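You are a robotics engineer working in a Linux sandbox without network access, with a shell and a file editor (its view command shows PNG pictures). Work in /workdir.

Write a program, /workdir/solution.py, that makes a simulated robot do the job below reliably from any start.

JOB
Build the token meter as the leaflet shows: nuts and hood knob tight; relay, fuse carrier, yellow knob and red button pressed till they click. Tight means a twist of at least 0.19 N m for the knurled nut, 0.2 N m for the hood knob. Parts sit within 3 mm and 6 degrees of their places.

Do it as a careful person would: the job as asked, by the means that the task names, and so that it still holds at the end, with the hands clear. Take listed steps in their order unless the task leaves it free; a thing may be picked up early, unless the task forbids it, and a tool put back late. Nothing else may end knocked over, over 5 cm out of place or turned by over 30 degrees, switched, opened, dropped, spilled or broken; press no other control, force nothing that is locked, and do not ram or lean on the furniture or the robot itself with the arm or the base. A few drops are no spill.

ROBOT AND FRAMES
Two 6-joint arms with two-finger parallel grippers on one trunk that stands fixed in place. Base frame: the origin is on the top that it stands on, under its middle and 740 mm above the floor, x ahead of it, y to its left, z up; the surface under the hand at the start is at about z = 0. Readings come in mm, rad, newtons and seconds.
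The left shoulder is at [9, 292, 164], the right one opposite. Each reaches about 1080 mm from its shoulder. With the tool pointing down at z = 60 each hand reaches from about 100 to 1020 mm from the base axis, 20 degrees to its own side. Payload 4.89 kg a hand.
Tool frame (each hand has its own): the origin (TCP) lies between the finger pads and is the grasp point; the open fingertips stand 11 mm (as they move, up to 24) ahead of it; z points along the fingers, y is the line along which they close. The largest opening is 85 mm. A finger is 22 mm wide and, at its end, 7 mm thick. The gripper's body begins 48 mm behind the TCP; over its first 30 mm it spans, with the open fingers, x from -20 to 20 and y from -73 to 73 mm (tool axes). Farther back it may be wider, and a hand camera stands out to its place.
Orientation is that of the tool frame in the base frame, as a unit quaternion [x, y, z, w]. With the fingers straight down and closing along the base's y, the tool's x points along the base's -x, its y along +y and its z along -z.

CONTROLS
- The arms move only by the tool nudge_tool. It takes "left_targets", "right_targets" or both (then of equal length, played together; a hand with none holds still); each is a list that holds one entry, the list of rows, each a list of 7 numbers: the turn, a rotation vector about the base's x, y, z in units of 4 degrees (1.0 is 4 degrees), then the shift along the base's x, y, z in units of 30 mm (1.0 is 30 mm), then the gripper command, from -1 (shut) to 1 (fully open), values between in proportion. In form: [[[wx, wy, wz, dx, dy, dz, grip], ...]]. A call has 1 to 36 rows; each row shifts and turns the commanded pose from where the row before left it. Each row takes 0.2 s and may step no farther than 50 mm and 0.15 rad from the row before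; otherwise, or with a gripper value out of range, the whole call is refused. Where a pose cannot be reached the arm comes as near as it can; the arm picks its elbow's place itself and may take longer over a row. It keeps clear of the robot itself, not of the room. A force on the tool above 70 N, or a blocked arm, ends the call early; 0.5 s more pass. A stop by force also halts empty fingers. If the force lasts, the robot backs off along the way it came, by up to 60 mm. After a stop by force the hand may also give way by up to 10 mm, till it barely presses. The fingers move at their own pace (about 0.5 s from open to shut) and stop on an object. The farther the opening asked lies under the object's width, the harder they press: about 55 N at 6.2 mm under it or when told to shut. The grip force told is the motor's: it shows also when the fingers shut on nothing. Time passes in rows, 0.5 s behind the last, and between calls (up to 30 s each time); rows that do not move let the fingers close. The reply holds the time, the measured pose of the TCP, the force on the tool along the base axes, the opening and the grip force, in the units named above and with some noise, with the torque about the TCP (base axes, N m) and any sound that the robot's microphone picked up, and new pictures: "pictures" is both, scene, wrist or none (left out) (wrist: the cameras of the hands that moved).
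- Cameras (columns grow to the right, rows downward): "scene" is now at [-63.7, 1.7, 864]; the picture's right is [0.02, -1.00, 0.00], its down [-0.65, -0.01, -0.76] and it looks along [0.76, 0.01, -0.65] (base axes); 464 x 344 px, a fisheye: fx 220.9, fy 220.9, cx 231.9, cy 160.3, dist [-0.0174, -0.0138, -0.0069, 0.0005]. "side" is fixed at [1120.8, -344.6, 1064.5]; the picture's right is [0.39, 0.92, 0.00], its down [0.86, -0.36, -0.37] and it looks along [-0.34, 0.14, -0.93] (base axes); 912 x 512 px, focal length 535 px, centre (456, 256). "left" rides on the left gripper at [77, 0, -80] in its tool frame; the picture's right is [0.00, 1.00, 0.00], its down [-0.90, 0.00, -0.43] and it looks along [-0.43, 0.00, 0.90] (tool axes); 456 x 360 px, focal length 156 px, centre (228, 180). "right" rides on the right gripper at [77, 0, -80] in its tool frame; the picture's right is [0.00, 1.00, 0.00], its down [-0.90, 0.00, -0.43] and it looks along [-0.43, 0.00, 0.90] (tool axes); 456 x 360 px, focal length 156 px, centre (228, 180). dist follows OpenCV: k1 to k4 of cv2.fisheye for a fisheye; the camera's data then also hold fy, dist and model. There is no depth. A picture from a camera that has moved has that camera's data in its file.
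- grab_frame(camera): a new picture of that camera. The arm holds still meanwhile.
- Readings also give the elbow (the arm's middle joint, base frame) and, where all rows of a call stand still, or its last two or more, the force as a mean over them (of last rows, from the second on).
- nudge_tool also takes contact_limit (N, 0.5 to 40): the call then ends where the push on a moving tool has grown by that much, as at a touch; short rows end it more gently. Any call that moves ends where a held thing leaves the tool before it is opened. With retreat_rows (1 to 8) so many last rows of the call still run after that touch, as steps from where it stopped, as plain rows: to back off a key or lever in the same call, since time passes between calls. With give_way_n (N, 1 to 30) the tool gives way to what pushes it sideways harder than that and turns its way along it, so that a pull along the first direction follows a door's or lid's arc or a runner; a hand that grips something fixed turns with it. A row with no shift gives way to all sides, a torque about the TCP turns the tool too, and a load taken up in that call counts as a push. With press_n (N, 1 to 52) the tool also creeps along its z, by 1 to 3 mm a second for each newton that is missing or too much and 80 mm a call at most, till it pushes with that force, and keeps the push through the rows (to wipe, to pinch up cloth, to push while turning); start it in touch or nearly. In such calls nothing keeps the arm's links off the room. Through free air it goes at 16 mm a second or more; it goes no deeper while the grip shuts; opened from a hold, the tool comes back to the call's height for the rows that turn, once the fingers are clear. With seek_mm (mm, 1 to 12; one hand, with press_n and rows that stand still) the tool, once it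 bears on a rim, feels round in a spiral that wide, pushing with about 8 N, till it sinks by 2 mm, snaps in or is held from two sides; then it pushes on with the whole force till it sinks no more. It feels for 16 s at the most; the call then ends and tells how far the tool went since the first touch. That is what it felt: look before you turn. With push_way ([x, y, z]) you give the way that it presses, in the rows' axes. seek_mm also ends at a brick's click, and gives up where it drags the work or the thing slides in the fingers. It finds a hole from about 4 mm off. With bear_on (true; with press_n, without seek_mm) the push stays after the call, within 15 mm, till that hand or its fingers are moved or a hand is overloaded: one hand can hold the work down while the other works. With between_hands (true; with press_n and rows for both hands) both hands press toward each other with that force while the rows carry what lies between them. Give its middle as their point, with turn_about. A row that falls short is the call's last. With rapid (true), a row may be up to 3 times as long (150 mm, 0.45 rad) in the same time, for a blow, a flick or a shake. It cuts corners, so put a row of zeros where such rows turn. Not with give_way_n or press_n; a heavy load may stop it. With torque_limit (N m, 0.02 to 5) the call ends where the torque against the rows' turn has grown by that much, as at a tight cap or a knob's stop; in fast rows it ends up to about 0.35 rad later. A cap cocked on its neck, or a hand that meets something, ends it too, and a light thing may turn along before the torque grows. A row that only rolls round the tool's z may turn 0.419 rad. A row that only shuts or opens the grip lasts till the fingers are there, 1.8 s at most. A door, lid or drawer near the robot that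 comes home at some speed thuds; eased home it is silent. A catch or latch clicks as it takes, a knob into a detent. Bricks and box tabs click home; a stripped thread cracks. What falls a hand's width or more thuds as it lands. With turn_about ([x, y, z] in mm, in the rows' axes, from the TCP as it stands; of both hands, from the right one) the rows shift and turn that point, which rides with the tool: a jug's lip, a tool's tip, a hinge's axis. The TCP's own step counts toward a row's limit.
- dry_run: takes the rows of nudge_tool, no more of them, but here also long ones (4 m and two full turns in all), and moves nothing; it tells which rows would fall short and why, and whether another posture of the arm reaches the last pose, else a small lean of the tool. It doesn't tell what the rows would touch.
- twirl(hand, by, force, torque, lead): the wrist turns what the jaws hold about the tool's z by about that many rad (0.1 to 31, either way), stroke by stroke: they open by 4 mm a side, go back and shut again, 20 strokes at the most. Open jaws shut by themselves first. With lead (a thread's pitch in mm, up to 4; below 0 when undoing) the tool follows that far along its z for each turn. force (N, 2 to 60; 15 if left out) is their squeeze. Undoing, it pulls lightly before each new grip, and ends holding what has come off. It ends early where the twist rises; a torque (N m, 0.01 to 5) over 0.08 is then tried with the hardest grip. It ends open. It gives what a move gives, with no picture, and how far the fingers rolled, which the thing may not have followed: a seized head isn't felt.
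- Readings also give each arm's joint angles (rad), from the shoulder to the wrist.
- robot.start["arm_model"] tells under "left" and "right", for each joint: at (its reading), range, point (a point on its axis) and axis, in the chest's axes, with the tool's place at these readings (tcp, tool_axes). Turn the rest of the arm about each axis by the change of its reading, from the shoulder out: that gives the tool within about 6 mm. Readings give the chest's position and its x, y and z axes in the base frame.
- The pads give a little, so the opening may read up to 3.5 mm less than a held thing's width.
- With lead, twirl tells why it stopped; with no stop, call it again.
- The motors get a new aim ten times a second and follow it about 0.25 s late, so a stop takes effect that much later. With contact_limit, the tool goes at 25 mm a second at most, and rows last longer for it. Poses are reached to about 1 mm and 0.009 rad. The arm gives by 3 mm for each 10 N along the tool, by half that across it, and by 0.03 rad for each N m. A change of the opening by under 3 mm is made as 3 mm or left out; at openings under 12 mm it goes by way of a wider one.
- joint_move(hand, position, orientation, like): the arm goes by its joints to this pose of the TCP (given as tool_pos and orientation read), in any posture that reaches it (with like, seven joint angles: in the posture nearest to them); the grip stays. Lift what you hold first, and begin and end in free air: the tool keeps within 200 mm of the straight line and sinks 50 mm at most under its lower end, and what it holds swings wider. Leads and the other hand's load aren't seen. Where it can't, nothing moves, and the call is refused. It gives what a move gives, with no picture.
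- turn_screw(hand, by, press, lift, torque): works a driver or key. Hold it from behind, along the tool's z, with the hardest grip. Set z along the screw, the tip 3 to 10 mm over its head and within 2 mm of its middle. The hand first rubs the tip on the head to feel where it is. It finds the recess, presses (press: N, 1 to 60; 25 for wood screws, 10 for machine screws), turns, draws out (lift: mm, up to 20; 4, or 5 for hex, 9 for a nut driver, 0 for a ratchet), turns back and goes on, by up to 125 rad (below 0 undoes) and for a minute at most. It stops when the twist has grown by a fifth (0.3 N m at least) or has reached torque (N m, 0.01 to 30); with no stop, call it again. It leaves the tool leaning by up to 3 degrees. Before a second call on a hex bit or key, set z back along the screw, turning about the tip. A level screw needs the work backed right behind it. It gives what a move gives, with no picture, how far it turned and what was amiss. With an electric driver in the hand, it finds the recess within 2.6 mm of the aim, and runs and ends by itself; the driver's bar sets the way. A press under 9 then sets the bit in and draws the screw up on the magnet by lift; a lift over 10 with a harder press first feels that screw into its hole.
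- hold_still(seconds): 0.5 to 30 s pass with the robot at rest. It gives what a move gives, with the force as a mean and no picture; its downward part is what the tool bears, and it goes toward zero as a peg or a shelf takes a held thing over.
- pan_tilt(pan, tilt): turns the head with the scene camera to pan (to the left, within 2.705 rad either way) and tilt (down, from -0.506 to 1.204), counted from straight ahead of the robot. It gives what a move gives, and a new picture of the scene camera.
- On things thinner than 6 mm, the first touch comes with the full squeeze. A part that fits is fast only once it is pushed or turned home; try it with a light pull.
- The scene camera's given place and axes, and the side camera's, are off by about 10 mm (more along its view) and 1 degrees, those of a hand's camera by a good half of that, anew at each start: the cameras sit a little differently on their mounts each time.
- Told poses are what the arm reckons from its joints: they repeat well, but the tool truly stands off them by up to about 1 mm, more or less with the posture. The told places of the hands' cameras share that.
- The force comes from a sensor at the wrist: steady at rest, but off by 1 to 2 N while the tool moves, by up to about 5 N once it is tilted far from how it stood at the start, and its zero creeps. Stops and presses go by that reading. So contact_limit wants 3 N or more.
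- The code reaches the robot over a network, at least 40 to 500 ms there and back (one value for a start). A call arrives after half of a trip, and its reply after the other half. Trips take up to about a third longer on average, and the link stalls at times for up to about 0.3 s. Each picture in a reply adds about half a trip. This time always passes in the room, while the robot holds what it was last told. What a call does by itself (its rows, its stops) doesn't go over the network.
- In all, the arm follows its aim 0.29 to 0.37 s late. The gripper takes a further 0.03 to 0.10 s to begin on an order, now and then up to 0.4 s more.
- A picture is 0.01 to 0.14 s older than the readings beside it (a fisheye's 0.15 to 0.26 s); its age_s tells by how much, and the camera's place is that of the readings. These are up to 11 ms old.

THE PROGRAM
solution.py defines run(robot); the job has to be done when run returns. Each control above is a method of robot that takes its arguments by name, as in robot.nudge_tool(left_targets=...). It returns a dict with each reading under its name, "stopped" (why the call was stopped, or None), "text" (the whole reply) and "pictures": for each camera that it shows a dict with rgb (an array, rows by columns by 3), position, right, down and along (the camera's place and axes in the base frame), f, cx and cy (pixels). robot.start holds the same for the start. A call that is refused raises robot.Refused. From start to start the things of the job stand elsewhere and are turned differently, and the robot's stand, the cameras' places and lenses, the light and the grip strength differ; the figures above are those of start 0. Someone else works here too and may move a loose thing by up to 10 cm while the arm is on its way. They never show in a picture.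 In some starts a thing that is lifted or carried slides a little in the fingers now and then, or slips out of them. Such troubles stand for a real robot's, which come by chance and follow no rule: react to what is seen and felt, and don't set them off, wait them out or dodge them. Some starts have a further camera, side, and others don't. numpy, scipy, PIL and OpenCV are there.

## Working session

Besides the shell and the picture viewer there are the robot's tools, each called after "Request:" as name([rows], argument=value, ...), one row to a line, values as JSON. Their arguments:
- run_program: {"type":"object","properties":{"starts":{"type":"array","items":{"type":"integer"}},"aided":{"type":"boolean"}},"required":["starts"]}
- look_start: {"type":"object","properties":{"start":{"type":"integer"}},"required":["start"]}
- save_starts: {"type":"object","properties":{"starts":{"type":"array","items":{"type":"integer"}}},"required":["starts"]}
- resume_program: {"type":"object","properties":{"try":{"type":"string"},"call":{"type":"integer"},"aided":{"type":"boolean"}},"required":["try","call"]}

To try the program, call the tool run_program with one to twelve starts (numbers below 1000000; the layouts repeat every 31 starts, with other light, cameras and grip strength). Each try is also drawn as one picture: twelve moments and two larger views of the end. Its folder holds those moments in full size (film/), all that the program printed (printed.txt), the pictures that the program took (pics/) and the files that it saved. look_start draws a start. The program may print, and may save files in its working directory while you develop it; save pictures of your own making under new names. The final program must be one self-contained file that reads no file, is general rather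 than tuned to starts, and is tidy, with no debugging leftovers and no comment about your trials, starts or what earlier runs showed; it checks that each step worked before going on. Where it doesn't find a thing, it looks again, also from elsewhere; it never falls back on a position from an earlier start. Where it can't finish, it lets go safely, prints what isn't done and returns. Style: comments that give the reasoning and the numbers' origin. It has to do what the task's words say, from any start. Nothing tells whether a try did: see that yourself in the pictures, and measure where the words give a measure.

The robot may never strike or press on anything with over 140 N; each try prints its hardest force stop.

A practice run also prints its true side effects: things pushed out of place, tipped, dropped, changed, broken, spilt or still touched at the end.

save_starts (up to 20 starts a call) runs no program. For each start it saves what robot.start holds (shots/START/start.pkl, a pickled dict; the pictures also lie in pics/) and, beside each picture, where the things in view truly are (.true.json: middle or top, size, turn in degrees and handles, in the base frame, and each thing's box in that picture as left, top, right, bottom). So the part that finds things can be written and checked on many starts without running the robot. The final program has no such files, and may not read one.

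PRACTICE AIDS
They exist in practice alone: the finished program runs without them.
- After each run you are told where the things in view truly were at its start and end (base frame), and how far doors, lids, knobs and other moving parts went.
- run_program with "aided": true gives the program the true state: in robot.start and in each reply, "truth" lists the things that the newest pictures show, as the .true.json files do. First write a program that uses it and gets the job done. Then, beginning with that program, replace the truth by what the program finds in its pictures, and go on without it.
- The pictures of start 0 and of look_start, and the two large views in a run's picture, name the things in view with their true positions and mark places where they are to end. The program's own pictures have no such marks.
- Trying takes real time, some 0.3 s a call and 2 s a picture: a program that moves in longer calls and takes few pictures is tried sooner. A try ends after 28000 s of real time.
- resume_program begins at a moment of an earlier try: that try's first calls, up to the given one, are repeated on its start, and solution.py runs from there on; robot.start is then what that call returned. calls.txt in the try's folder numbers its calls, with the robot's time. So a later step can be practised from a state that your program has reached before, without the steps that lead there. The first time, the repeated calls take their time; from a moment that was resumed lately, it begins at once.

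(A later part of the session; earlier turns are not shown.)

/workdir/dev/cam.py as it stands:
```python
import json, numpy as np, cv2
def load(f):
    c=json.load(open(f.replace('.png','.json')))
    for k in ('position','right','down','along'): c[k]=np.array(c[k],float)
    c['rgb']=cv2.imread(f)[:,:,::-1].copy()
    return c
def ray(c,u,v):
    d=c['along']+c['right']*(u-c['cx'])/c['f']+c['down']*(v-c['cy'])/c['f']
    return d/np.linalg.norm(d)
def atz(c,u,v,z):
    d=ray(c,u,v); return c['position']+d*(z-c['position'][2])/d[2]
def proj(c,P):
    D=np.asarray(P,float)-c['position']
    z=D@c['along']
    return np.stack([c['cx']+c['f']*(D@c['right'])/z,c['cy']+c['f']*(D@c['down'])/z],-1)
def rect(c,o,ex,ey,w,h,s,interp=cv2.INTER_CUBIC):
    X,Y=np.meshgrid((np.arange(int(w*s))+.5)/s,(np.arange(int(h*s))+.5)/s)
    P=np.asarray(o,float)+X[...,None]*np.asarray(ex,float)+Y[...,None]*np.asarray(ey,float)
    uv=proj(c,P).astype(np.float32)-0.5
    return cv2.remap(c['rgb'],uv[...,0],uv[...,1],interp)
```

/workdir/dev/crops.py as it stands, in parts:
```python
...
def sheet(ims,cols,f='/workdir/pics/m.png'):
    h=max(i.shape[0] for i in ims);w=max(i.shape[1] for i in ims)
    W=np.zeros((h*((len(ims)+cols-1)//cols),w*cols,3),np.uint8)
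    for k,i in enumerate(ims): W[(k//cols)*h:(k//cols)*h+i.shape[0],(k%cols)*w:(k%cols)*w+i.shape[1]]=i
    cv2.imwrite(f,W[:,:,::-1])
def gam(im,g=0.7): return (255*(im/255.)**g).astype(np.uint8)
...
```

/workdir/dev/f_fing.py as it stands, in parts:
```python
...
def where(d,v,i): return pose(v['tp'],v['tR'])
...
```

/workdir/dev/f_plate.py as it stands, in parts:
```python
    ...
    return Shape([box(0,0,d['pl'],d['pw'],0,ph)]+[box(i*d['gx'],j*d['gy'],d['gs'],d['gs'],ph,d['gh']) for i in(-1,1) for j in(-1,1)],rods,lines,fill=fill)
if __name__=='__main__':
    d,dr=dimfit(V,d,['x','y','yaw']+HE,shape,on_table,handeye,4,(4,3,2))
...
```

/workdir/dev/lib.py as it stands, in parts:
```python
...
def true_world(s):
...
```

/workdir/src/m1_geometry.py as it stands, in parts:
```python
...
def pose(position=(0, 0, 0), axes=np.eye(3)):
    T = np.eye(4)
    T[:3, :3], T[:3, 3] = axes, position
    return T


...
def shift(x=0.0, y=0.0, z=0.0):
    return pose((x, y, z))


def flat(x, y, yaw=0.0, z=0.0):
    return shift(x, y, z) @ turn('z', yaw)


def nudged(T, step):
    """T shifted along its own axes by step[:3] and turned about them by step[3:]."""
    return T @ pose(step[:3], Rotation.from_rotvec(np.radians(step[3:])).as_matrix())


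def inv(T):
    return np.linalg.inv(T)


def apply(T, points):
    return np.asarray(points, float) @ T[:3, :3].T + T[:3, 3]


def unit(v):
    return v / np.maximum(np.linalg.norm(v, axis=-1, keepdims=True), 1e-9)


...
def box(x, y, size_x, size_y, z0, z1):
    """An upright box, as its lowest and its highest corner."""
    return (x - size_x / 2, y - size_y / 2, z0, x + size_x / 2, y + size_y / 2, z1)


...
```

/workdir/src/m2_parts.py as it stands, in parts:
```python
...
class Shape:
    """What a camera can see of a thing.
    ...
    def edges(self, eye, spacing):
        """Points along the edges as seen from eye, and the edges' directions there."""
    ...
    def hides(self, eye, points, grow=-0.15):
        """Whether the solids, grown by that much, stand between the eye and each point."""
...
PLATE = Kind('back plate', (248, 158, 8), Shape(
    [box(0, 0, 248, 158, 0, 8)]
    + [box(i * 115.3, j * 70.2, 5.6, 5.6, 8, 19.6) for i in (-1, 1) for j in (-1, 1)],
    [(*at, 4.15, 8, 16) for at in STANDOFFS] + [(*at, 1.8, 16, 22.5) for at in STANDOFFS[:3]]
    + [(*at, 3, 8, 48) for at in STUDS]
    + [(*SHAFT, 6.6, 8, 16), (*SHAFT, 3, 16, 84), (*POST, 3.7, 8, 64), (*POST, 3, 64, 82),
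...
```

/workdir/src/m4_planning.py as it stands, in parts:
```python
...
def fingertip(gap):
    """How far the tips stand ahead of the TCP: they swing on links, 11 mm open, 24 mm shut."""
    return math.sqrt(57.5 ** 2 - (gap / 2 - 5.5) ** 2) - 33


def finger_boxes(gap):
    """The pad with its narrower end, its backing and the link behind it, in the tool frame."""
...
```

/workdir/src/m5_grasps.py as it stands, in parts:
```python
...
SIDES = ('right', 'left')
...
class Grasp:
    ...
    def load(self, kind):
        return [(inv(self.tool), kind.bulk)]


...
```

```bash
cd /workdir && cat dev/lib.py dev/vis0.py dev/dimfit.py dev/f_fing.py dev/crops.py dev/e7.py dev/mkworld.py dev/truth.py dev/t2.py; ls; ls pics runs
```

```text
import glob,pickle,time,sys
sys.path.insert(0,'/workdir/dev')
for f in sorted(glob.glob('/workdir/src/m*.py')): exec(compile(open(f).read(),f,'exec'))
from truth import things
np.set_printoptions(precision=2,suppress=True,linewidth=170)
KIND={'cash cup':CUP,'fuse carrier':FUSE,'gauge rail':RAIL,'hood knob':HOOD_KNOB,'knurled nut':NUT,'meter hood':HOOD,'minutes knob':MINUTES_KNOB,'relay':RELAY,'return button':BUTTON,'round magnet':MAGNET,'timer board':BOARD,'token track':TRACK,'track cover':COVER,'transformer':TRANSFORMER}
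PL=pickle.load(open('/workdir/dev/plates.pkl','rb'))
def true_world(s):
    s%=31; out=[];leaf=None
    for t in things(s):
        x,y,z=t['centre']
        if 'leaflet' in t['name']: leaf=flat(x,y,t['yaw']-90)@shift(98,0,0); continue
        k=KIND[t['name']]; T=flat(x,y,t['yaw'])
        if t['tilt']: T=T@resting(k,turn('y',-90))
        out.append(Thing(k,T))
    plate=flat(785,min((-150,-200,-250),key=lambda y:abs(y-PL[s][1])),90)
    return out,plate,leaf
import math
import cv2
import numpy as np
from scipy.spatial.transform import Rotation

def rot(axis, degrees):
    return Rotation.from_euler(axis, degrees, degrees=True).as_matrix()

def pose(p=(0, 0, 0), R=None):
    T = np.eye(4)
    T[:3, 3] = p
    if R is not None:
        T[:3, :3] = R
    return T

def flat(x, y, yaw=0.0, z=0.0):
    return pose((x, y, z), rot('z', yaw))

def nudged(T, step):
    """T moved in its own axes by step: mm, then degrees."""
    return T @ pose(step[:3], Rotation.from_rotvec(np.radians(step[3:6])).as_matrix())

def inv(T):
    return pose(-T[:3, :3].T @ T[:3, 3], T[:3, :3].T)

def apply(T, P):
    return np.asarray(P, float) @ T[:3, :3].T + T[:3, 3]

def unit(v):
    return v / np.maximum(np.linalg.norm(v, axis=-1, keepdims=True), 1e-9)

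def box(x, y, size_x, size_y, z0, z1):
    return (x - size_x / 2, y - size_y / 2, z0, x + size_x / 2, y + size_y / 2, z1)

def loop(x, y, size_x, size_y, z):
    c = [(x + i * size_x / 2, y + j * size_y / 2, z) for i, j in ((-1, -1), (1, -1), (1, 1), (-1, 1))]
    return [(c[k - 1], c[k]) for k in range(4)]

def box_lines(b):
    x, y, sx, sy = (b[0] + b[3]) / 2, (b[1] + b[4]) / 2, b[3] - b[0], b[4] - b[1]
    low, high = loop(x, y, sx, sy, b[2]), loop(x, y, sx, sy, b[5])
    return low + high + [(a[0], c[0]) for a, c in zip(low, high)]

def walls(x, y, size_x, size_y, thick, z0, z1):
    dx, dy = (size_x - thick) / 2, (size_y - thick) / 2
    return ([box(x + s * dx, y, thick, size_y, z0, z1) for s in (-1, 1)]
            + [box(x, y + s * dy, size_x, thick, z0, z1) for s in (-1, 1)])

class Shape:
    def __init__(self, boxes=(), rods=(), lines=(), rings=(), fill=()):
        self.boxes = np.array(list(boxes) + list(fill), float).reshape(-1, 6)
        self.rods = np.array(rods, float).reshape(-1, 5)
        self.lines = np.array([l for b in boxes for l in box_lines(b)] + list(lines), float).reshape(-1, 2, 3)
        self.rings = np.array(list(rings) + [(x, y, r, z) for x, y, r, *zs in rods for z in zs], float).reshape(-1, 4)

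    def edges(self, eye, spacing):
        lines = list(self.lines)
        for x, y, r, z0, z1 in self.rods:
            d = eye[:2] - (x, y)
            if np.hypot(*d) > 1.2 * r:
                for s in (-1, 1):
                    a = math.atan2(d[1], d[0]) + s * math.acos(r / np.hypot(*d))
                    lines.append(np.array([(x + r * math.cos(a), y + r * math.sin(a), z) for z in (z0, z1)]))
        points, tangents = [], []
        for a, b in lines:
            n = int(np.linalg.norm(b - a) / spacing + 0.37)
            points.append(a + (np.arange(n)[:, None] + 1.0) / (n + 1) * (b - a))
            tangents.append(np.tile(unit(b - a), (n, 1)))
        for x, y, r, z in self.rings:
            a = np.linspace(0, 2 * np.pi, max(8, int(2 * np.pi * r / spacing + 0.37)), endpoint=False)
            points.append(np.c_[x + r * np.cos(a), y + r * np.sin(a), 0 * a + z])
            tangents.append(np.c_[-np.sin(a), np.cos(a), 0 * a])
        return np.vstack(points), np.vstack(tangents)

    def hides(self, eye, P, grow=-0.15):
        D = P - eye
        D = np.where(np.abs(D) < 1e-9, 1e-9, D)[:, None]
        a, b = (self.boxes[:, :3] - grow - eye) / D, (self.boxes[:, 3:] + grow - eye) / D
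        enter, leave = np.minimum(a, b).max(-1), np.maximum(a, b).min(-1)
        hidden = (np.maximum(enter, 0) < np.minimum(leave, 1)).any(-1)
        c = self.rods[:, :2] - eye[:2]
        dd = (D[..., :2] ** 2).sum(-1)
        mid = (D[..., :2] * c).sum(-1) / dd
        half = np.sqrt(np.maximum(mid ** 2 - ((c ** 2).sum(-1) - (self.rods[:, 2] + grow) ** 2) / dd, 0))
        a, b = (self.rods[:, 3] - grow - eye[2]) / D[..., 2], (self.rods[:, 4] + grow - eye[2]) / D[..., 2]
        enter, leave = np.maximum(mid - half, np.minimum(a, b)), np.minimum(mid + half, np.maximum(a, b))
        return hidden | (np.maximum(enter, 0) < np.minimum(leave, 1)).any(-1)

def sample(image, uv):
    m = (uv.reshape(-1, 2) - 0.5).astype(np.float32)
    n = len(m)
    m = np.resize(m, (n // 1024 + 1, 1024, 2)) if n else np.zeros((1, 1, 2), np.float32)
    out = cv2.remap(image, m, None, cv2.INTER_LINEAR, borderMode=cv2.BORDER_REPLICATE)
    return out.reshape(-1, *image.shape[2:])[:n].reshape(uv.shape[:-1] + image.shape[2:])

def edge_offsets(image, uv, normal, reach):
    steps = np.arange(-reach - 1.0, reach + 1.01, 0.5)
    line = uv[:, None] + steps[:, None] * normal[:, None]
    side = (normal[:, ::-1] * (1, -1))[:, None]
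    profile = (sample(image, line) + sample(image, line + side) + sample(image, line - side)) / 3
    slope = np.linalg.norm(profile[:, 2:] - profile[:, :-2], axis=-1)
    low, mid, high = slope[:, :-2], slope[:, 1:-1], slope[:, 2:]
    at = steps[2:-2]
    score = np.where((mid >= low) & (mid > high), mid, 0) * np.exp(-(at / reach) ** 2)
    i, k = np.arange(len(uv)), score.argmax(1)
    low, mid, high = low[i, k], mid[i, k], high[i, k]
    offset = at[k] + np.clip(0.25 * (high - low) / np.maximum(2 * mid - low - high, 1e-3), -0.5, 0.5)
    return offset, np.where(score[i, k] > 0, mid, 0)
import sys,pickle; sys.path.insert(0,'/workdir/dev')
from vis0 import *
from crops import sheet,gam
np.set_printoptions(precision=2,suppress=True,linewidth=150)
def camT(v): return pose(v['position'],Rotation.from_matrix(np.stack([v['right'],v['down'],v['along']],1)).as_matrix())
def prj(Tco,P,f=156.4,k1=0):
    Q=apply(Tco,P); n=Q[:,:2]/np.maximum(Q[:,2:],1e-3)
    return n*(1+k1*(n**2).sum(1,keepdims=True))*f+[228,180],Q[:,2]
def fmask(v):
    m=np.ones((360,456),np.uint8)
    cv2.fillPoly(m,[np.array([(146,213),(174,213),(176,245),(150,310),(150,335),(310,335),(310,310),(286,245),(288,213),(316,213),(375,275),(456,285),(456,360),(0,360),(0,285),(85,275)])],0)
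    m[:3]=0;m[:,:3]=0;m[:,-3:]=0
    return m
def dimfit(views,d,free,shape,where,cam,spacing=2.5,reaches=(4,3,2,2,1.5,1.5),prior={},mask=fmask,quiet=False):
    """views: dicts; d: params; shape(d,v)->Shape; where(d,v,i)->pose; cam(d,v)->camera pose"""
    d=dict(d); d0=dict(d)
    imgs=[v['rgb'].astype(np.float32) for v in views]
    def geo(d,i):
        v=views[i]; S=shape(d,v); Tco=inv(cam(d,v))@where(d,v,i); eye=inv(Tco)[:3,3]
        P,T=S.edges(eye,spacing); return S,Tco,eye,P,T
    for reach in reaches:
        rows=[];rs=[];ws=[];draw=[]
        for i,v in enumerate(views):
            S,Tco,eye,P,T=geo(d,i); kw=dict(f=d.get('f',156.4),k1=d.get('k1',0)/100)
            uv,z=prj(Tco,P,**kw); t=prj(Tco,P+.1*T,**kw)[0]-uv; n=unit(t)[:,::-1]*(1,-1)
            ok=(z>10)&~S.hides(eye,P)&(uv>0).all(1)&(uv<(455,359)).all(1)
            ok[ok]=mask(v)[uv[ok,1].astype(int),uv[ok,0].astype(int)]>0
            off,st=edge_offsets(imgs[i],uv[ok],n[ok],reach)
            J=np.zeros((ok.sum(),len(free)))
            for j,k in enumerate(free):
                if '#' in k and int(k.split('#')[1])!=i: continue
                e=dict(d);e[k]+=1e-3
                _,T2,_,P2,_=geo(e,i)
                if len(P2)==len(P): J[:,j]=((prj(T2,P2,f=e.get('f',156.4),k1=e.get('k1',0)/100)[0]-uv)*n).sum(1)[ok]/1e-3
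            rows.append(J);rs.append(off);ws.append(np.clip((st-5)/30,0,1));draw.append((uv[ok],n[ok],off,st))
        J=np.vstack(rows);r=np.concatenate(rs);w0=np.concatenate(ws);dx=np.zeros(len(free))
        pw=np.array([1/prior.get(k.split('#')[0],5.)**2 for k in free])*0.25; x=np.array([d[k]-d0[k] for k in free])
        for it in range(6):
            w=w0/(1+((r-J@dx)/(0.25*reach))**2)
            H=J.T@(J*w[:,None])+np.diag(pw); dx=np.linalg.solve(H,J.T@(w*r)-pw*x)
        for k,e in zip(free,dx): d[k]+=e
    sd=np.sqrt(np.diag(np.linalg.inv(H)))*0.5
    if not quiet: print('med',np.median(np.abs(r[w0>.3])).round(3),' '.join(f'{k}={d[k]:.2f}'+(f'(±{s:.1f})' if s>0.15 else '') for k,s in zip(free,sd)))
    return d,draw
def overlay(v,dr,size=600,pad=12):
    uv,n,off,st=dr
    if len(uv)==0: return np.zeros((size,size,3),np.uint8)
    lo=np.maximum(uv.min(0)-pad,0).astype(int);hi=np.minimum(uv.max(0)+pad,(456,360)).astype(int); s=size/max(hi-lo)
    im=gam(cv2.resize(v['rgb'][lo[1]:hi[1],lo[0]:hi[0]],None,fx=s,fy=s,interpolation=cv2.INTER_CUBIC)).copy()
    for p,o,g in zip(uv,off,st):
        q=((p-lo)*s*16-8).astype(int)
        cv2.circle(im,tuple(q.tolist()),14,(255,0,255) if g<10 else (0,255,0) if abs(o)<0.6 else (255,0,0),-1,cv2.LINE_AA,4)
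    return im[:size,:size]
def handeye(d,v): return nudged(camT(v),[d[k] for k in('cx','cy','cz','ca','cb','cc')])
HE=['cx','cy','cz','ca','cb','cc']
def on_table(d,v,i): return flat(d['x']+d.get(f'dx#{i}',0),d['y']+d.get(f'dy#{i}',0),d['yaw'],d.get('z',0)+d.get(f'dz#{i}',0))
from dimfit import *
L=pickle.load(open('/workdir/runs/008_start0/log.pkl','rb'))
D=pickle.load(open('plate_d2.pkl','rb'))
def tip(gap): return 11+math.sqrt(57.5**2-(gap/2-5.5)**2)-44
def shape(d,v):
    g=v['gap']/2+d['dg']; t=tip(v['gap'])+d['dt']; lines=[];fill=[]
    for s in(-1,1):
        y0,y1=s*g,s*(g+d['th']); x=d['w']; z0=t-d['len']; z1=t-d['cz_']; xe=d['xe']
        lines+=[((x,y0,z0),(x,y0,z1)),((x,y1,z0),(x,y1,z1)),((x,y0,z0),(x,y1,z0)),((x,y0,z1),(x,y1,z1)),((-x,y0,z0),(-x,y0,z1)),((-xe,y0,t),(xe,y0,t))]
    return Shape(lines=lines)
full=lambda v:np.ones((360,456),np.uint8)
def where(d,v,i): return pose(v['tp'],v['tR'])
ims=[]
for k in ('own85','own60','own44','own30','own20','own12'):
    v=L[k]; print(k,np.round((inv(pose(v['tp'],v['tR']))@camT(v))[:3,3],2),end=' ')
    d=dict({k:D[k] for k in HE},dg=0,dt=0,th=7,w=11,len=37.5,cz_=3,xe=8)
    d,dr=dimfit([v],d,['dg','dt','th','len','cz_'],shape,where,handeye,1.0,(3,2,1.5,1.5),mask=full)
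    ims.append(overlay(v,dr[0],900)[:340])
sheet(ims,2)
import sys,pickle; sys.path.insert(0,'/workdir/dev')
from cam import *
def crop(c,P,rad,out=360):
    # virtual camera turned toward P, rad mm half width
    P=np.asarray(P,float); a=P-c['position']; D=np.linalg.norm(a); a/=D
    r=np.cross(c['down'],a); r/=np.linalg.norm(r); d=np.cross(a,r)
    return rect(c,P-r*rad-d*rad,r,d,2*rad,2*rad,out/2/rad)[:out,:out]
def sheet(ims,cols,f='/workdir/pics/m.png'):
    h=max(i.shape[0] for i in ims);w=max(i.shape[1] for i in ims)
    W=np.zeros((h*((len(ims)+cols-1)//cols),w*cols,3),np.uint8)
    for k,i in enumerate(ims): W[(k//cols)*h:(k//cols)*h+i.shape[0],(k%cols)*w:(k%cols)*w+i.shape[1]]=i
    cv2.imwrite(f,W[:,:,::-1])
def gam(im,g=0.7): return (255*(im/255.)**g).astype(np.uint8)
from scipy.spatial.transform import Rotation as Rot
def fix(v,x):
    C=np.stack([v['right'],v['down'],v['along']],1); o=v['position']+C@np.asarray(x[:3]); C=C@Rot.from_rotvec(np.asarray(x[3:6])/100).as_matrix()
    return dict(v,position=o,right=C[:,0],down=C[:,1],along=C[:,2])
def top(c,centre,yaw,z,w,h,s,grid=10,g=0.75):
    a=np.radians(yaw); ex=np.array([np.cos(a),np.sin(a),0]); ey=np.array([-np.sin(a),np.cos(a),0])
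    im=gam(rect(c,np.r_[centre[:2],z]-ex*w/2+ey*h/2,ex,-ey,w,h,s),g).copy()
    for x in range(-int(w/2//grid)*grid,int(w/2)+1,grid):
        for y in range(-int(h/2//grid)*grid,int(h/2)+1,grid):
            cv2.circle(im,(int((x+w/2)*s),int((h/2-y)*s)),2 if (x%50==0 and y%50==0) else 1,(255,0,255),-1)
    return im
import pickle
def tl(x,y,z,lean=0,az=0): return flat(x,y,az,z)@turn('y',-lean)@DOWN
def run(robot):
    key=tuple(round(x) for x in robot.start['right_tool_pos'][:2]); s,leaf,plate,W=WORLD[key]; leaf=np.array(leaf); plate=np.array(plate)
    room=Solids([(leaf@LEAFLET_BOARD,[box(-2,0,16,434,0,303)]),(np.eye(4),[box(760,-150,500,1100,-10,86)])])
    h=Hand(robot,'right'); g=Hand(robot,'left'); log={}
    def keep(name,hand): log[name]=dict(hand.reply['pictures'][hand.side],tool=hand.tool,gap=hand.gap,side=hand.side)
    def view(name,hand,x,y,z,az=0,leans=(0,10,20,30),back=7):
        for lean in leans:
            T=flat(x,y,az)@shift(-z*math.tan(math.radians(back+lean)),0,z)@turn('y',-lean)@DOWN@shift(-77,0,80)
            if clearance(hand.side,T,85,room)[0]>10:
                hand.travel(T,room,pictures='wrist'); keep(name,hand); print(name,lean,end='; '); return
        print(name,'none',end='; ')
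    for x in (h,g): keep('start'+x.side,x); x.move(shift(z=400-x.aim[2,3])@x.aim)
    g.opening=40; g.move(tl(480,330,400),35,pictures='wrist'); keep('fingerL',g); g.opening=85
    h.opening=40; h.move(tl(560,-240,420),35,pictures='wrist'); keep('leaf',h); h.opening=85
    view('R0',h,680,-240,330); view('R1',h,900,-230,300); view('R2',h,900,-540,300); view('R3',h,650,-560,300)
    px,py=plate[:2,3]
    for k,(az,z,u) in enumerate([(0,200,0),(90,190,-40),(-90,190,40),(160,200,0),(90,260,0),(-90,260,0),(0,260,0)]):
        h.opening=(85,60,30)[k%3]
        view(f'P{k}',h,px,py+u,z,az,(0,))
    h.opening=85; h.travel(tl(560,-600,330),room)
    view('L0',g,650,170,300); view('L1',g,900,240,300); view('L2',g,890,0,300,-20)
    view('L3',g,px,py,230,-40,(10,20,30))
    pickle.dump(log,open('log.pkl','wb'))
from lib import *
K={}
for s in range(31):
    W,plate,leaf=true_world(s)
    K[tuple(round(x) for x in pickle.load(open(f'../shots/{s}/start.pkl','rb'))['right_tool_pos'][:2])]=(s,leaf.round(4).tolist(),plate.round(4).tolist(),[(t.kind.name,t.pose.round(5).tolist()) for t in W])
open('world.txt','w').write(f'\nWORLD={K}\n')
for s in (31,32,33): print(pickle.load(open(f'../shots/{s}/start.pkl','rb'))['right_tool_pos'],pickle.load(open(f'../shots/{s-31}/start.pkl','rb'))['right_tool_pos'])
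print(len(K))
import json,glob
def things(s):
    T={}
    for f in sorted(glob.glob(f'/workdir/shots/{s}/pics/*.true.json')):
        for t in json.load(open(f))['things']: T[(t['name'],tuple(t['centre']))]=t
    return list(T.values())
from lib import *
for s in range(int(sys.argv[1]),int(sys.argv[2])):
    W,plate,leaf=true_world(s); t0=time.time(); n=0; line=[]
    LF=[(leaf@LEAFLET_BOARD,[box(-2,0,6,424,0,298)])]
    for st in STEPS:
        th=[t for t in W if t.kind is st.kind and not t.fitted][0]
        fits=list(fitting_choices(st.kind,plate@st.place,Solids(LF)))
        room=Solids(LF+[(plate,PLATE.bulk)]+[(t.pose,t.kind.bulk) for t in W if t is not th])
        txt=''; p0=th.pose[:2,3]
        for k in range(5):
            try: g,end,fin=next(Transfers(th,fits,room).options())
            except StopIteration as e: txt+=' FAIL'; break
            r=route(g.side,shift(z=40)@th.pose@g.tool,shift(z=95 if fin else 40)@end@g.tool,g.width,room,g.load(st.kind))
            txt+=f' {g.side[0]}{g.lean}'+('' if r else 'NOROUTE')+('' if fin else f'>{end[0,3]:.0f},{end[1,3]:.0f}'); th.pose=end
            n+=1
            if fin: break
        th.pose=plate@st.place; th.fitted=True
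        if txt.count('>')>(2 if th.kind in (RELAY,FUSE) else 1) or 'FAIL' in txt or 'NOROUTE' in txt or th.kind is HOOD: line.append(f'{st.kind.name[-6:]}({p0[0]:.0f},{p0[1]:.0f}){txt}')
    print(s,n,round(time.time()-t0),' | '.join(line),flush=True)
dev
pics
runs
shots
solution.py
src
start0
summ.py
pics:
leaf.png
m.png

runs:
002_start1
004_start0
005_start0
006_start0
007_start0
008_start0
009_start0
009_start11
009_start16
009_start23
010_start0
010_start5
011_start0
011_start1
011_start10
011_start11
011_start2
011_start3
011_start4
011_start5
011_start6
011_start7
011_start8
011_start9
```

```bash
cd /workdir/dev && export OMP_NUM_THREADS=1 OPENBLAS_NUM_THREADS=1 && cat > v1.py <<'E'
import pickle,sys
from crops import *
L=pickle.load(open('../runs/011_start3/log.pkl','rb'))
print(list(L))
sheet([L[k]['rgb'] for k in ('leaf','R0','R1','R2','R3','L0','L1','L2','P0','P1','P3','P5')],4)
E
python3 v1.py; cat ../runs/011_start3/printed.txt | head -20; ls ../runs/011_start3; cat ../shots/3/pics/000_scene.true.json | head -c 1500
```

```text
['startright', 'startleft', 'fingerL', 'leaf', 'R0', 'R1', 'R2', 'R3', 'P0', 'P1', 'P2', 'P3', 'P4', 'P5', 'P6', 'L0', 'L1', 'L2', 'L3']
R0 0; R1 10; R2 10; R3 0; P0 0; P1 0; P2 0; P3 0; P4 0; P5 0; P6 0; L0 0; L1 10; L2 20; L3 20; calls.txt
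film
film.png
log.pkl
pics
printed.txt
solution.py
{"time_s": 0.0, "things": [{"name": "timer board", "centre": [729.0, -417.0, 13.0], "size": [80.0, 44.0, 26.0], "yaw": 52.0, "tilt": 0, "foot_top_z": [0.0, 26.0], "box": [264, 240, 280, 250]}, {"name": "transformer", "centre": [867.0, -540.0, 16.0], "size": [36.0, 30.0, 32.0], "yaw": 18.0, "tilt": 0, "foot_top_z": [0.0, 32.0]}, {"name": "token track", "centre": [981.0, -433.0, 12.0], "size": [100.0, 42.0, 24.0], "yaw": 73.0, "tilt": 0, "foot_top_z": [0.0, 24.0], "box": [252, 212, 267, 220]}, {"name": "gauge rail", "centre": [663.0, -150.0, 6.0], "size": [36.0, 12.0, 11.0], "yaw": -104.0, "tilt": 0, "foot_top_z": [0.0, 11.0]}, {"name": "round magnet", "centre": [944.0, -56.0, 9.0], "size": [14.0, 14.0, 18.0], "yaw": 124.0, "tilt": 0, "foot_top_z": [0.0, 18.0]}, {"name": "track cover", "centre": [917.0, -155.0, 9.0], "size": [100.0, 42.0, 18.0], "yaw": 92.0, "tilt": 0, "foot_top_z": [0.0, 18.0]}, {"name": "cash cup", "centre": [840.0, -412.0, 20.0], "size": [80.0, 44.0, 40.0], "yaw": 144.0, "tilt": 0, "foot_top_z": [0.0, 40.0], "box": [259, 223, 269, 238]}, {"name": "meter hood", "centre": [717.0, 186.0, 41.0], "size": [244.0, 154.0, 81.0], "yaw": -175.0, "tilt": 0, "foot_top_z": [0.0, 81.0], "box": [140, 237, 180, 286]}, {"name": "relay", "centre": [652.0, -333.0, 10.0], "size": [20.0, 26.0, 32.0], "yaw": -14.0, "tilt": 90, "foot_top_z": [0.0, 20.0]}, {"name": "fuse carrier", "centre": [924.0, -338.0, 6.0], "size": [12.0, 24.0, 30.0], "yaw": 148.0, "tilt": 90, "foot_top_z": [0
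```

View /workdir/pics/m.png

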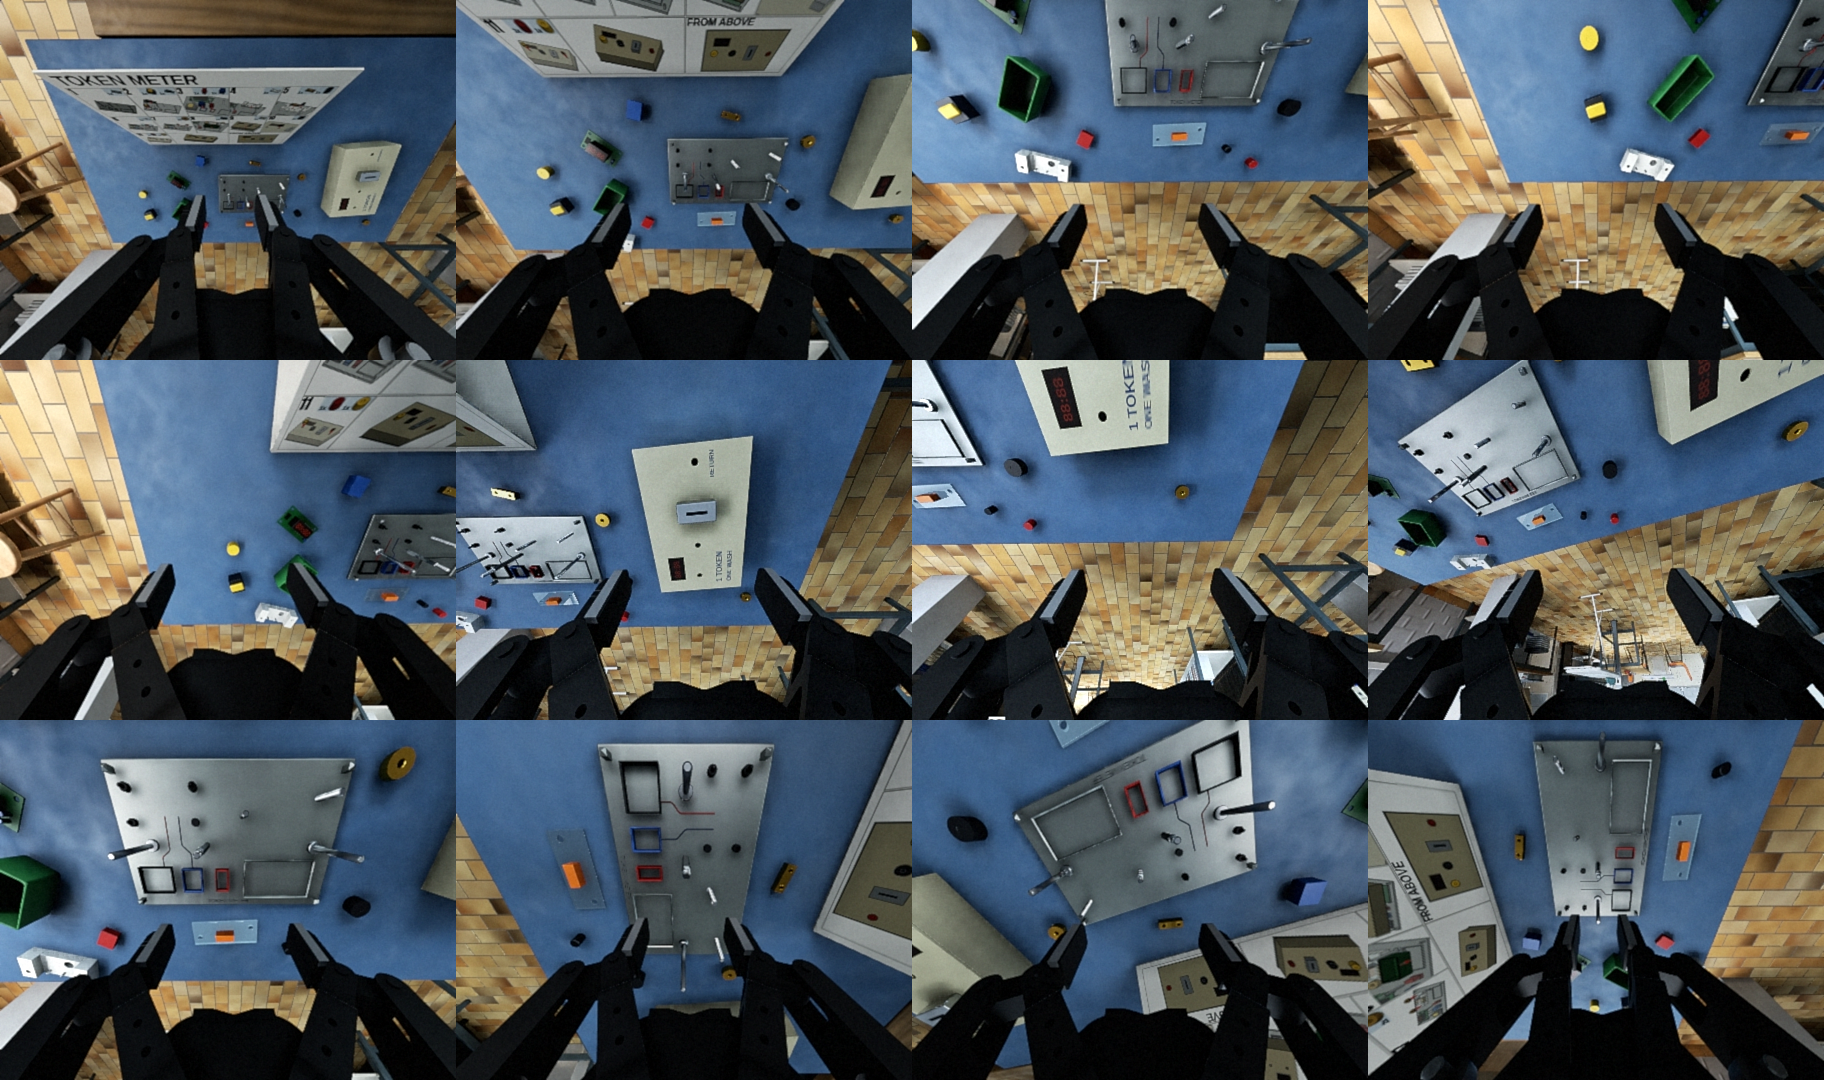

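```bash
cd /workdir && export OMP_NUM_THREADS=1 OPENBLAS_NUM_THREADS=1 && cat > src/m3_edges.py <<'E'


# ---------------------------------------------------------------- fitting edges in pictures

def sample(image, pixels):
    """The colours at any array of picture positions, interpolated."""
    count = pixels.size // 2
    grid = np.resize((pixels - 0.5).astype(np.float32), (count // 1024 + 1, 1024, 2))
    found = cv2.remap(image, grid, None, cv2.INTER_LINEAR, borderMode=cv2.BORDER_REPLICATE)
    return found.reshape(-1, 3)[:count].reshape(*pixels.shape[:-1], 3)


def edge_offsets(image, pixels, normals, reach):
    """How far along each normal the best edge lies, and how much it is to be trusted (0 to 1)."""
    steps = np.arange(-reach - 1.0, reach + 1.01, 0.5)
    line = pixels[:, None] + steps[:, None] * normals[:, None]
    along = (normals[:, ::-1] * (1, -1))[:, None]
    profile = sum(sample(image, line + k * along) for k in (-1, 0, 1)) / 3
    slope = np.linalg.norm(profile[:, 2:] - profile[:, :-2], axis=-1)
    low, middle, high = slope[:, :-2], slope[:, 1:-1], slope[:, 2:]
    at = steps[2:-2]
    peaks = np.where((middle >= low) & (middle > high), middle, 0)
    best = np.arange(len(pixels)), (peaks * np.exp(-(at / reach) ** 2)).argmax(1)
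    low, middle, high = low[best], middle[best], high[best]
    vertex = np.clip(0.25 * (high - low) / np.maximum(2 * middle - low - high, 1e-3), -0.5, 0.5)
    # The grain alone gives slopes of about 5 grey levels a pixel.
    return at[best[1]] + vertex, np.clip((peaks[best] - 5) / 20, 0, 1)


def hand_shape(gap):
    """The fingers, their slanting links and the palm, as they stand in the camera's way."""
    g, t = gap / 2, fingertip(gap)
    links = [box(0, s * y, 39, 17, z - 8, z + 8)
             for s in (-1, 1) for y, z in np.linspace((13, -78), (g + 8, t - 45), 5)]
    outer = [box(0, s * (g + 36), 27, 44, -100, t - 52) for s in (-1, 1)]
    return Shape(fill=finger_boxes(gap) + links + outer + [box(0, 0, 60, 76, -90, -66)])


def pad_edges(gap):
    """The sharp edges of the two pads that face the camera."""
    g, t = gap / 2 + 0.13, fingertip(gap) + 0.65
    return Shape(lines=[line for s in (-1, 1) for a, b in [(s * g, s * (g + 6.7))] for line in (
        ((11, a, t - 37.5), (11, a, t - 3)), ((11, b, t - 37.5), (11, b, t - 3)),
        ((11, a, t - 37.5), (11, b, t - 37.5)), ((11, a, t - 3), (11, b, t - 3)),
        ((-11, a, t - 37.5), (-11, a, t - 3)), ((-8, a, t), (8, a, t)))])


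class View:
    """The newest picture of a hand's camera."""

    def __init__(self, hand):
        picture = hand.reply['pictures'][hand.side]
        self.rgb = picture['rgb'].astype(np.float32)
        self.focal, self.centre = picture['f'], np.array([picture['cx'], picture['cy']])
        axes = np.array([picture[name] for name in ('right', 'down', 'along')]).T
        self.told = pose(picture['position'], Rotation.from_matrix(axes).as_matrix())
        self.hand, self.tool, self.gap = hand, hand.tool, hand.gap
        self.fingers = hand_shape(self.gap)

    @property
    def camera(self):
        return self.told @ self.hand.mount

    def project(self, points):
        camera = self.camera
        local = (points - camera[:3, 3]) @ camera[:3, :3]
        return self.focal * local[..., :2] / np.maximum(local[..., 2:], 1) + self.centre

    def shows(self, points, screens):
        """Whether each point lies in the picture and behind none of the (pose, shape) screens."""
        shown = (np.abs(self.project(points) - self.centre) < self.centre - 4).all(-1)
        for T, shape in screens:
            back = inv(T)
            shown[shown] = ~shape.hides(apply(back, self.camera[:3, 3]),
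                                        apply(back, points[shown]), 0.8)
        return shown

    def edge_points(self, shape, T, screens):
        """The visible edge points of a shape in the pose T, their pixels and their normals."""
        eye = apply(inv(T), self.camera[:3, 3])
        points, tangents = shape.edges(eye, 2 * np.linalg.norm(eye) / self.focal)
        shown = ~shape.hides(eye, points) & self.shows(apply(T, points), screens)
        points, tangents = points[shown], tangents[shown]
        pixels = self.project(apply(T, points))
        along = unit(self.project(apply(T, points + 0.1 * tangents)) - pixels)
        return points, pixels, along[:, ::-1] * (1, -1)


def align(sights, spread, reaches):
    """Finds the numbers with which the edges of shapes fall on the edges in pictures.

    sights(numbers) lists (view, shape, pose, screens). The numbers start at 0 and are expected
    within spread. Each round looks for edges within its reach, in pixels. Returns the numbers
    and the share of the visible edges that was found.
    """
    numbers, prior = np.zeros(len(spread)), 0.25 / np.square(spread)
    for reach in reaches:
        varied = [sights(numbers + step) for step in 0.01 * np.eye(len(numbers))]
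        slopes, found = [], []
        for k, (view, shape, T, screens) in enumerate(sights(numbers)):
            points, pixels, normals = view.edge_points(shape, T, screens)
            if len(points):
                moved = np.array([view.project(apply(other[k][2], points)) for other in varied])
                slopes.append(((moved - pixels) * normals).sum(-1).T / 0.01)
                found.append(edge_offsets(view.rgb, pixels, normals, reach))
        if not slopes:
            return numbers, 0.0
        slopes, (offsets, trust), step = np.vstack(slopes), np.hstack(found), 0 * numbers
        for _ in range(6):
            weights = trust / (1 + ((offsets - slopes @ step) / (0.25 * reach)) ** 2)
            step = np.linalg.solve(slopes.T @ (slopes * weights[:, None]) + np.diag(prior),
                                   slopes.T @ (weights * offsets) - prior * numbers)
        numbers = numbers + step
    return numbers, float(np.mean(trust * (np.abs(offsets - slopes @ step) < 0.7)))
E
cat > dev/c1.py <<'E'
from lib import *
from crops import sheet,gam
class FH:
    def __init__(s,side): s.side=side; s.mount=np.eye(4)
def mkview(h,d):
    h.reply={'pictures':{h.side:d}}; h.tool=d['tool']; h.gap=d['gap']; return View(h)
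def load(s):
    L=pickle.load(open(f'/workdir/runs/011_start{s}/log.pkl','rb')); H={k:FH(k) for k in SIDES}
    return H,{k:mkview(H[d['side']],d) for k,d in L.items()}
def six(T): return np.r_[T[:3,3],Rotation.from_matrix(T[:3,:3]).as_rotvec(degrees=True)]
def overlay(view,shape,T,screens=(),size=450,pad=10,g=0.7):
    P,uv,n=view.edge_points(shape,T,screens)
    if len(uv)==0: return np.zeros((size,size,3),np.uint8)
    off,st=edge_offsets(view.rgb,uv,n,1.5)
    lo=np.maximum(uv.min(0)-pad,0).astype(int);hi=np.minimum(uv.max(0)+pad,(456,360)).astype(int); s=size/max(hi-lo)
    im=gam(cv2.resize(view.rgb[lo[1]:hi[1],lo[0]:hi[0]].astype(np.uint8),None,fx=s,fy=s,interpolation=cv2.INTER_CUBIC),g).copy()
    for p,o,g in zip(uv,off,st):
        q=((p-lo)*s*16-8).astype(int)
        cv2.circle(im,tuple(q.tolist()),14,(255,0,255) if g<.25 else (0,255,0) if abs(o)<0.6 else (255,0,0),-1,cv2.LINE_AA,4)
    return im[:size,:size]
if __name__=='__main__':
  for s in range(12):
    H,V=load(s); h=H['right']; W,plate,leaf=true_world(s)
    def seen(view,x,T): c=view.camera; return c@inv(nudged(c,x))@T
    fv=[V['startright'],V['leaf']]
    t0=time.time()
    # coarse
    best=[]
    for c in itertools.product((-6,0,6),(-6,0,6),(-12,0,12)):
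        h.mount=shift(*c)
        x,q=align(lambda x:[(v,pad_edges(v.gap),seen(v,x,v.tool),()) for v in fv],[8,8,12,.1,.1,.1],(6,4,2))
        best.append((q,nudged(h.mount,x)))
    best.sort(key=lambda b:-b[0]); h.mount=best[0][1]
    x,q=align(lambda x:[(v,pad_edges(v.gap),seen(v,x,v.tool),()) for v in fv],[8,8,12,.6,.6,.6],(2,1.5,1.5)); h.mount=nudged(h.mount,x)
    print(s,'fing',six(h.mount),round(q,2),sum(b[0]>best[0][0]-.03 for b in best),round(time.time()-t0,1))
    pv=[V[f'P{k}'] for k in range(7)]
    # plate pose
    best=[]
    for dx,dy in itertools.product((-6,0,6),(-6,0,6)):
        p=shift(dx,dy)@plate
        x,q=align(lambda x:[(v,PLATE.shape,p@flat(*x),[(v.tool,v.fingers)]) for v in pv[:1]],[8,8,3],(6,4,2)); best.append((q,p@flat(*x)))
    plate=max(best,key=lambda b:b[0])[1]
    x,q=align(lambda x:[(v,PLATE.shape,seen(v,x[:6],plate@flat(*x[6:9])),[(v.tool,v.fingers)]) for v in pv],[8,8,12,.6,.6,.6,5,5,2],(4,3,2,1.5,1.5)); h.mount=nudged(h.mount,x[:6]); plate=plate@flat(*x[6:9])
    print(s,'plat',six(h.mount),round(q,2),six(plate),round(time.time()-t0,1))
    print('   per view',*[align(lambda x:[(v,PLATE.shape,plate@flat(*x),[(v.tool,v.fingers)])],[2,2,1,2],(1.5,1.5))[0] for v in pv])
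E
cd dev && timeout 550 python3 c1.py
```

```text
0 fing [-2.36 -2.83 11.79 -0.14 -0.01  0.35] 0.83 1 0.2
0 plat [-2.57 -2.95 11.21 -0.17  0.19  0.02] 0.81 [ 784.55 -149.63    0.      0.      0.     90.21] 1.3
   per view [ 0.02 -0.06 -0.01  0.1 ] [-0.02 -0.08  0.01  0.38] [-0.08 -0.02 -0.04 -0.26] [ 0.02  0.02  0.03 -0.11] [0.08 0.13 0.05 0.03] [ 0.02  0.09 -0.07 -0.1 ] [ 0.03  0.17 -0.01  0.12]
1 fing [-3.09 -0.63 -5.79  0.16  0.51 -0.28] 0.67 2 0.2
1 plat [-3.19 -1.01 -7.65 -0.01  0.36 -0.28] 0.66 [ 784.54 -249.54    0.      0.      0.     90.45] 1.2
   per view [ 0.14 -0.16 -0.04  0.3 ] [ 0.09  0.02 -0.    0.15] [-0.02  0.03 -0.03 -0.  ] [-0.12 -0.15 -0.03 -0.11] [0.27 0.38 0.1  0.81] [-0.15  0.41 -0.   -0.24] [-0.08  0.11  0.06 -0.22]
2 fing [-1.64  0.21 -7.78  0.04  0.29 -0.38] 0.84 2 0.2
2 plat [-2.01  0.82 -7.8  -0.1   0.35 -0.4 ] 0.8 [ 785.8  -201.04    0.      0.      0.     89.92] 1.2
   per view [ 0.15  0.1  -0.01  0.01] [-0.06 -0.18 -0.    0.49] [-0.08 -0.09 -0.04 -0.08] [0.07 0.08 0.   0.02] [-0.04 -0.02  0.07  0.09] [-0.14  0.14 -0.02 -0.07] [ 0.06 -0.06  0.   -0.12]
3 fing [-2.61  5.55 -1.67  0.15  0.03  0.45] 0.72 2 0.2
3 plat [-1.93  4.93 -2.08 -0.09 -0.08  0.53] 0.74 [ 785.37 -149.82    0.      0.      0.     89.86] 1.2
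   per view [ 0.02  0.04 -0.05  0.  ] [-0.02 -0.04  0.01  0.15] [ 0.02 -0.04  0.    0.01] [-0.01  0.04  0.01 -0.17] [ 0.09 -0.05  0.03  0.05] [-0.18  0.01 -0.01  0.28] [ 0.06  0.06 -0.01 -0.18]
4 fing [-0.84  2.64  3.09  0.21  0.78 -0.06] 0.83 2 0.2
4 plat [ 0.22  1.8   2.78 -0.07  0.47  0.26] 0.8 [ 784.31 -150.51    0.      0.      0.     89.9 ] 1.3
   per view [ 0.02 -0.02 -0.   -0.09] [ 0.01 -0.03  0.03  0.21] [-0.15  0.02 -0.09 -0.3 ] [0.08 0.08 0.09 0.01] [ 0.13  0.02 -0.01  0.64] [-0.    0.05 -0.06  0.13] [0.05 0.13 0.03 0.27]
5 fing [ 6.63  3.23  0.36 -0.37 -0.28  0.37] 0.78 2 0.2
5 plat [ 7.31  3.71  0.27 -0.43 -0.38  0.42] 0.8 [ 785.31 -249.83    0.      0.      0.     89.98] 1.2
   per view [ 0.04 -0.06 -0.01  0.16] [-0.13  0.01  0.01  0.37] [-0.01  0.09 -0.06 -0.2 ] [ 0.03  0.04  0.07 -0.15] [0.23 0.07 0.07 0.27] [-0.02 -0.   -0.06 -0.29] [ 0.1   0.02 -0.03  0.07]
6 fing [-4.32  1.62 -0.98 -0.26 -0.21  0.38] 0.77 2 0.2
6 plat [-4.2   1.92 -1.91 -0.23 -0.06 -0.09] 0.79 [ 784.76 -149.62    0.      0.      0.     90.27] 1.2
   per view [-0.03 -0.08 -0.02 -0.13] [-0.1  -0.06  0.02  0.6 ] [ 0.12 -0.06 -0.01 -0.21] [ 0.    0.08  0.03 -0.15] [ 0.13  0.16 -0.    0.34] [ 0.05  0.09 -0.04  0.11] [-0.12  0.06  0.03 -0.14]
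7 fing [-7.56 -3.57  0.85  0.54  0.1   0.46] 0.73 2 0.3
7 plat [-7.81 -3.94  0.11  0.54  0.1   0.35] 0.74 [ 784.32 -199.86    0.      0.      0.     90.02] 1.3
   per view [ 0.26  0.02 -0.02  0.77] [ 0.02 -0.12  0.02 -0.04] [-0.03 -0.09 -0.   -0.01] [ 0.13  0.04  0.02 -0.09] [-0.01  0.16  0.02  0.49] [-0.24  0.1  -0.06 -0.09] [0.06 0.23 0.04 0.07]
8 fing [ 1.39 -4.58 -0.08 -0.04  0.46 -0.16] 0.67 1 0.2
8 plat [ 2.34 -5.44 -0.94 -0.16  0.04 -0.07] 0.68 [ 784.63 -249.95    0.      0.      0.     90.3 ] 1.2
   per view [ 0.05 -0.19  0.03  0.06] [0.04 0.19 0.01 0.11] [0.4  0.14 0.   0.04] [-0.11 -0.13 -0.01 -0.35] [-0.47  0.32  0.03 -0.46] [-0.16  0.07 -0.04  0.19] [-0.21 -0.12 -0.02  0.11]
9 fing [-5.76 -6.83  6.06  0.17 -0.52  0.34] 0.8 1 0.2
9 plat [-6.7  -6.85  6.41 -0.05 -0.37 -0.02] 0.77 [ 784.83 -151.07    0.      0.      0.     90.07] 1.2
   per view [ 0.29 -0.11  0.    0.1 ] [-0.12  0.04 -0.01 -0.1 ] [ 0.14  0.05 -0.05  0.02] [ 0.27 -0.14 -0.01  0.23] [-0.13  0.19  0.01  0.36] [-0.46  0.15 -0.01 -0.18] [-0.27 -0.03  0.08  0.17]
10 fing [ 0.78 -4.4   0.74  0.29 -0.35 -0.97] 0.8 1 0.2
10 plat [ 1.1  -3.94  0.26  0.44 -0.37 -1.07] 0.79 [ 785.03 -149.36    0.      0.      0.     89.99] 1.2
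   per view [ 0.12  0.01 -0.04  0.33] [0.14 0.01 0.06 0.11] [-0.16 -0.03 -0.02 -0.09] [ 0.   -0.11 -0.01 -0.09] [0.03 0.21 0.02 0.18] [-0.08  0.09 -0.01 -0.29] [-0.1   0.19  0.03  0.08]
11 fing [ -5.87  -3.99 -11.64  -0.24   0.23  -0.36] 0.65 2 0.2
11 plat [ -4.51  -4.07 -13.45  -0.32  -0.17   0.26] 0.71 [ 784.43 -150.43    0.      0.      0.     90.1 ] 1.2
   per view [ 0.04 -0.06 -0.02  0.05] [-0.06 -0.13 -0.09  0.23] [-0.01 -0.04  0.02 -0.23] [-0.05 -0.04  0.   -0.13] [0.22 0.16 0.01 0.87] [-0.06  0.28 -0.07 -0.11] [0.07 0.02 0.07 0.31]
```

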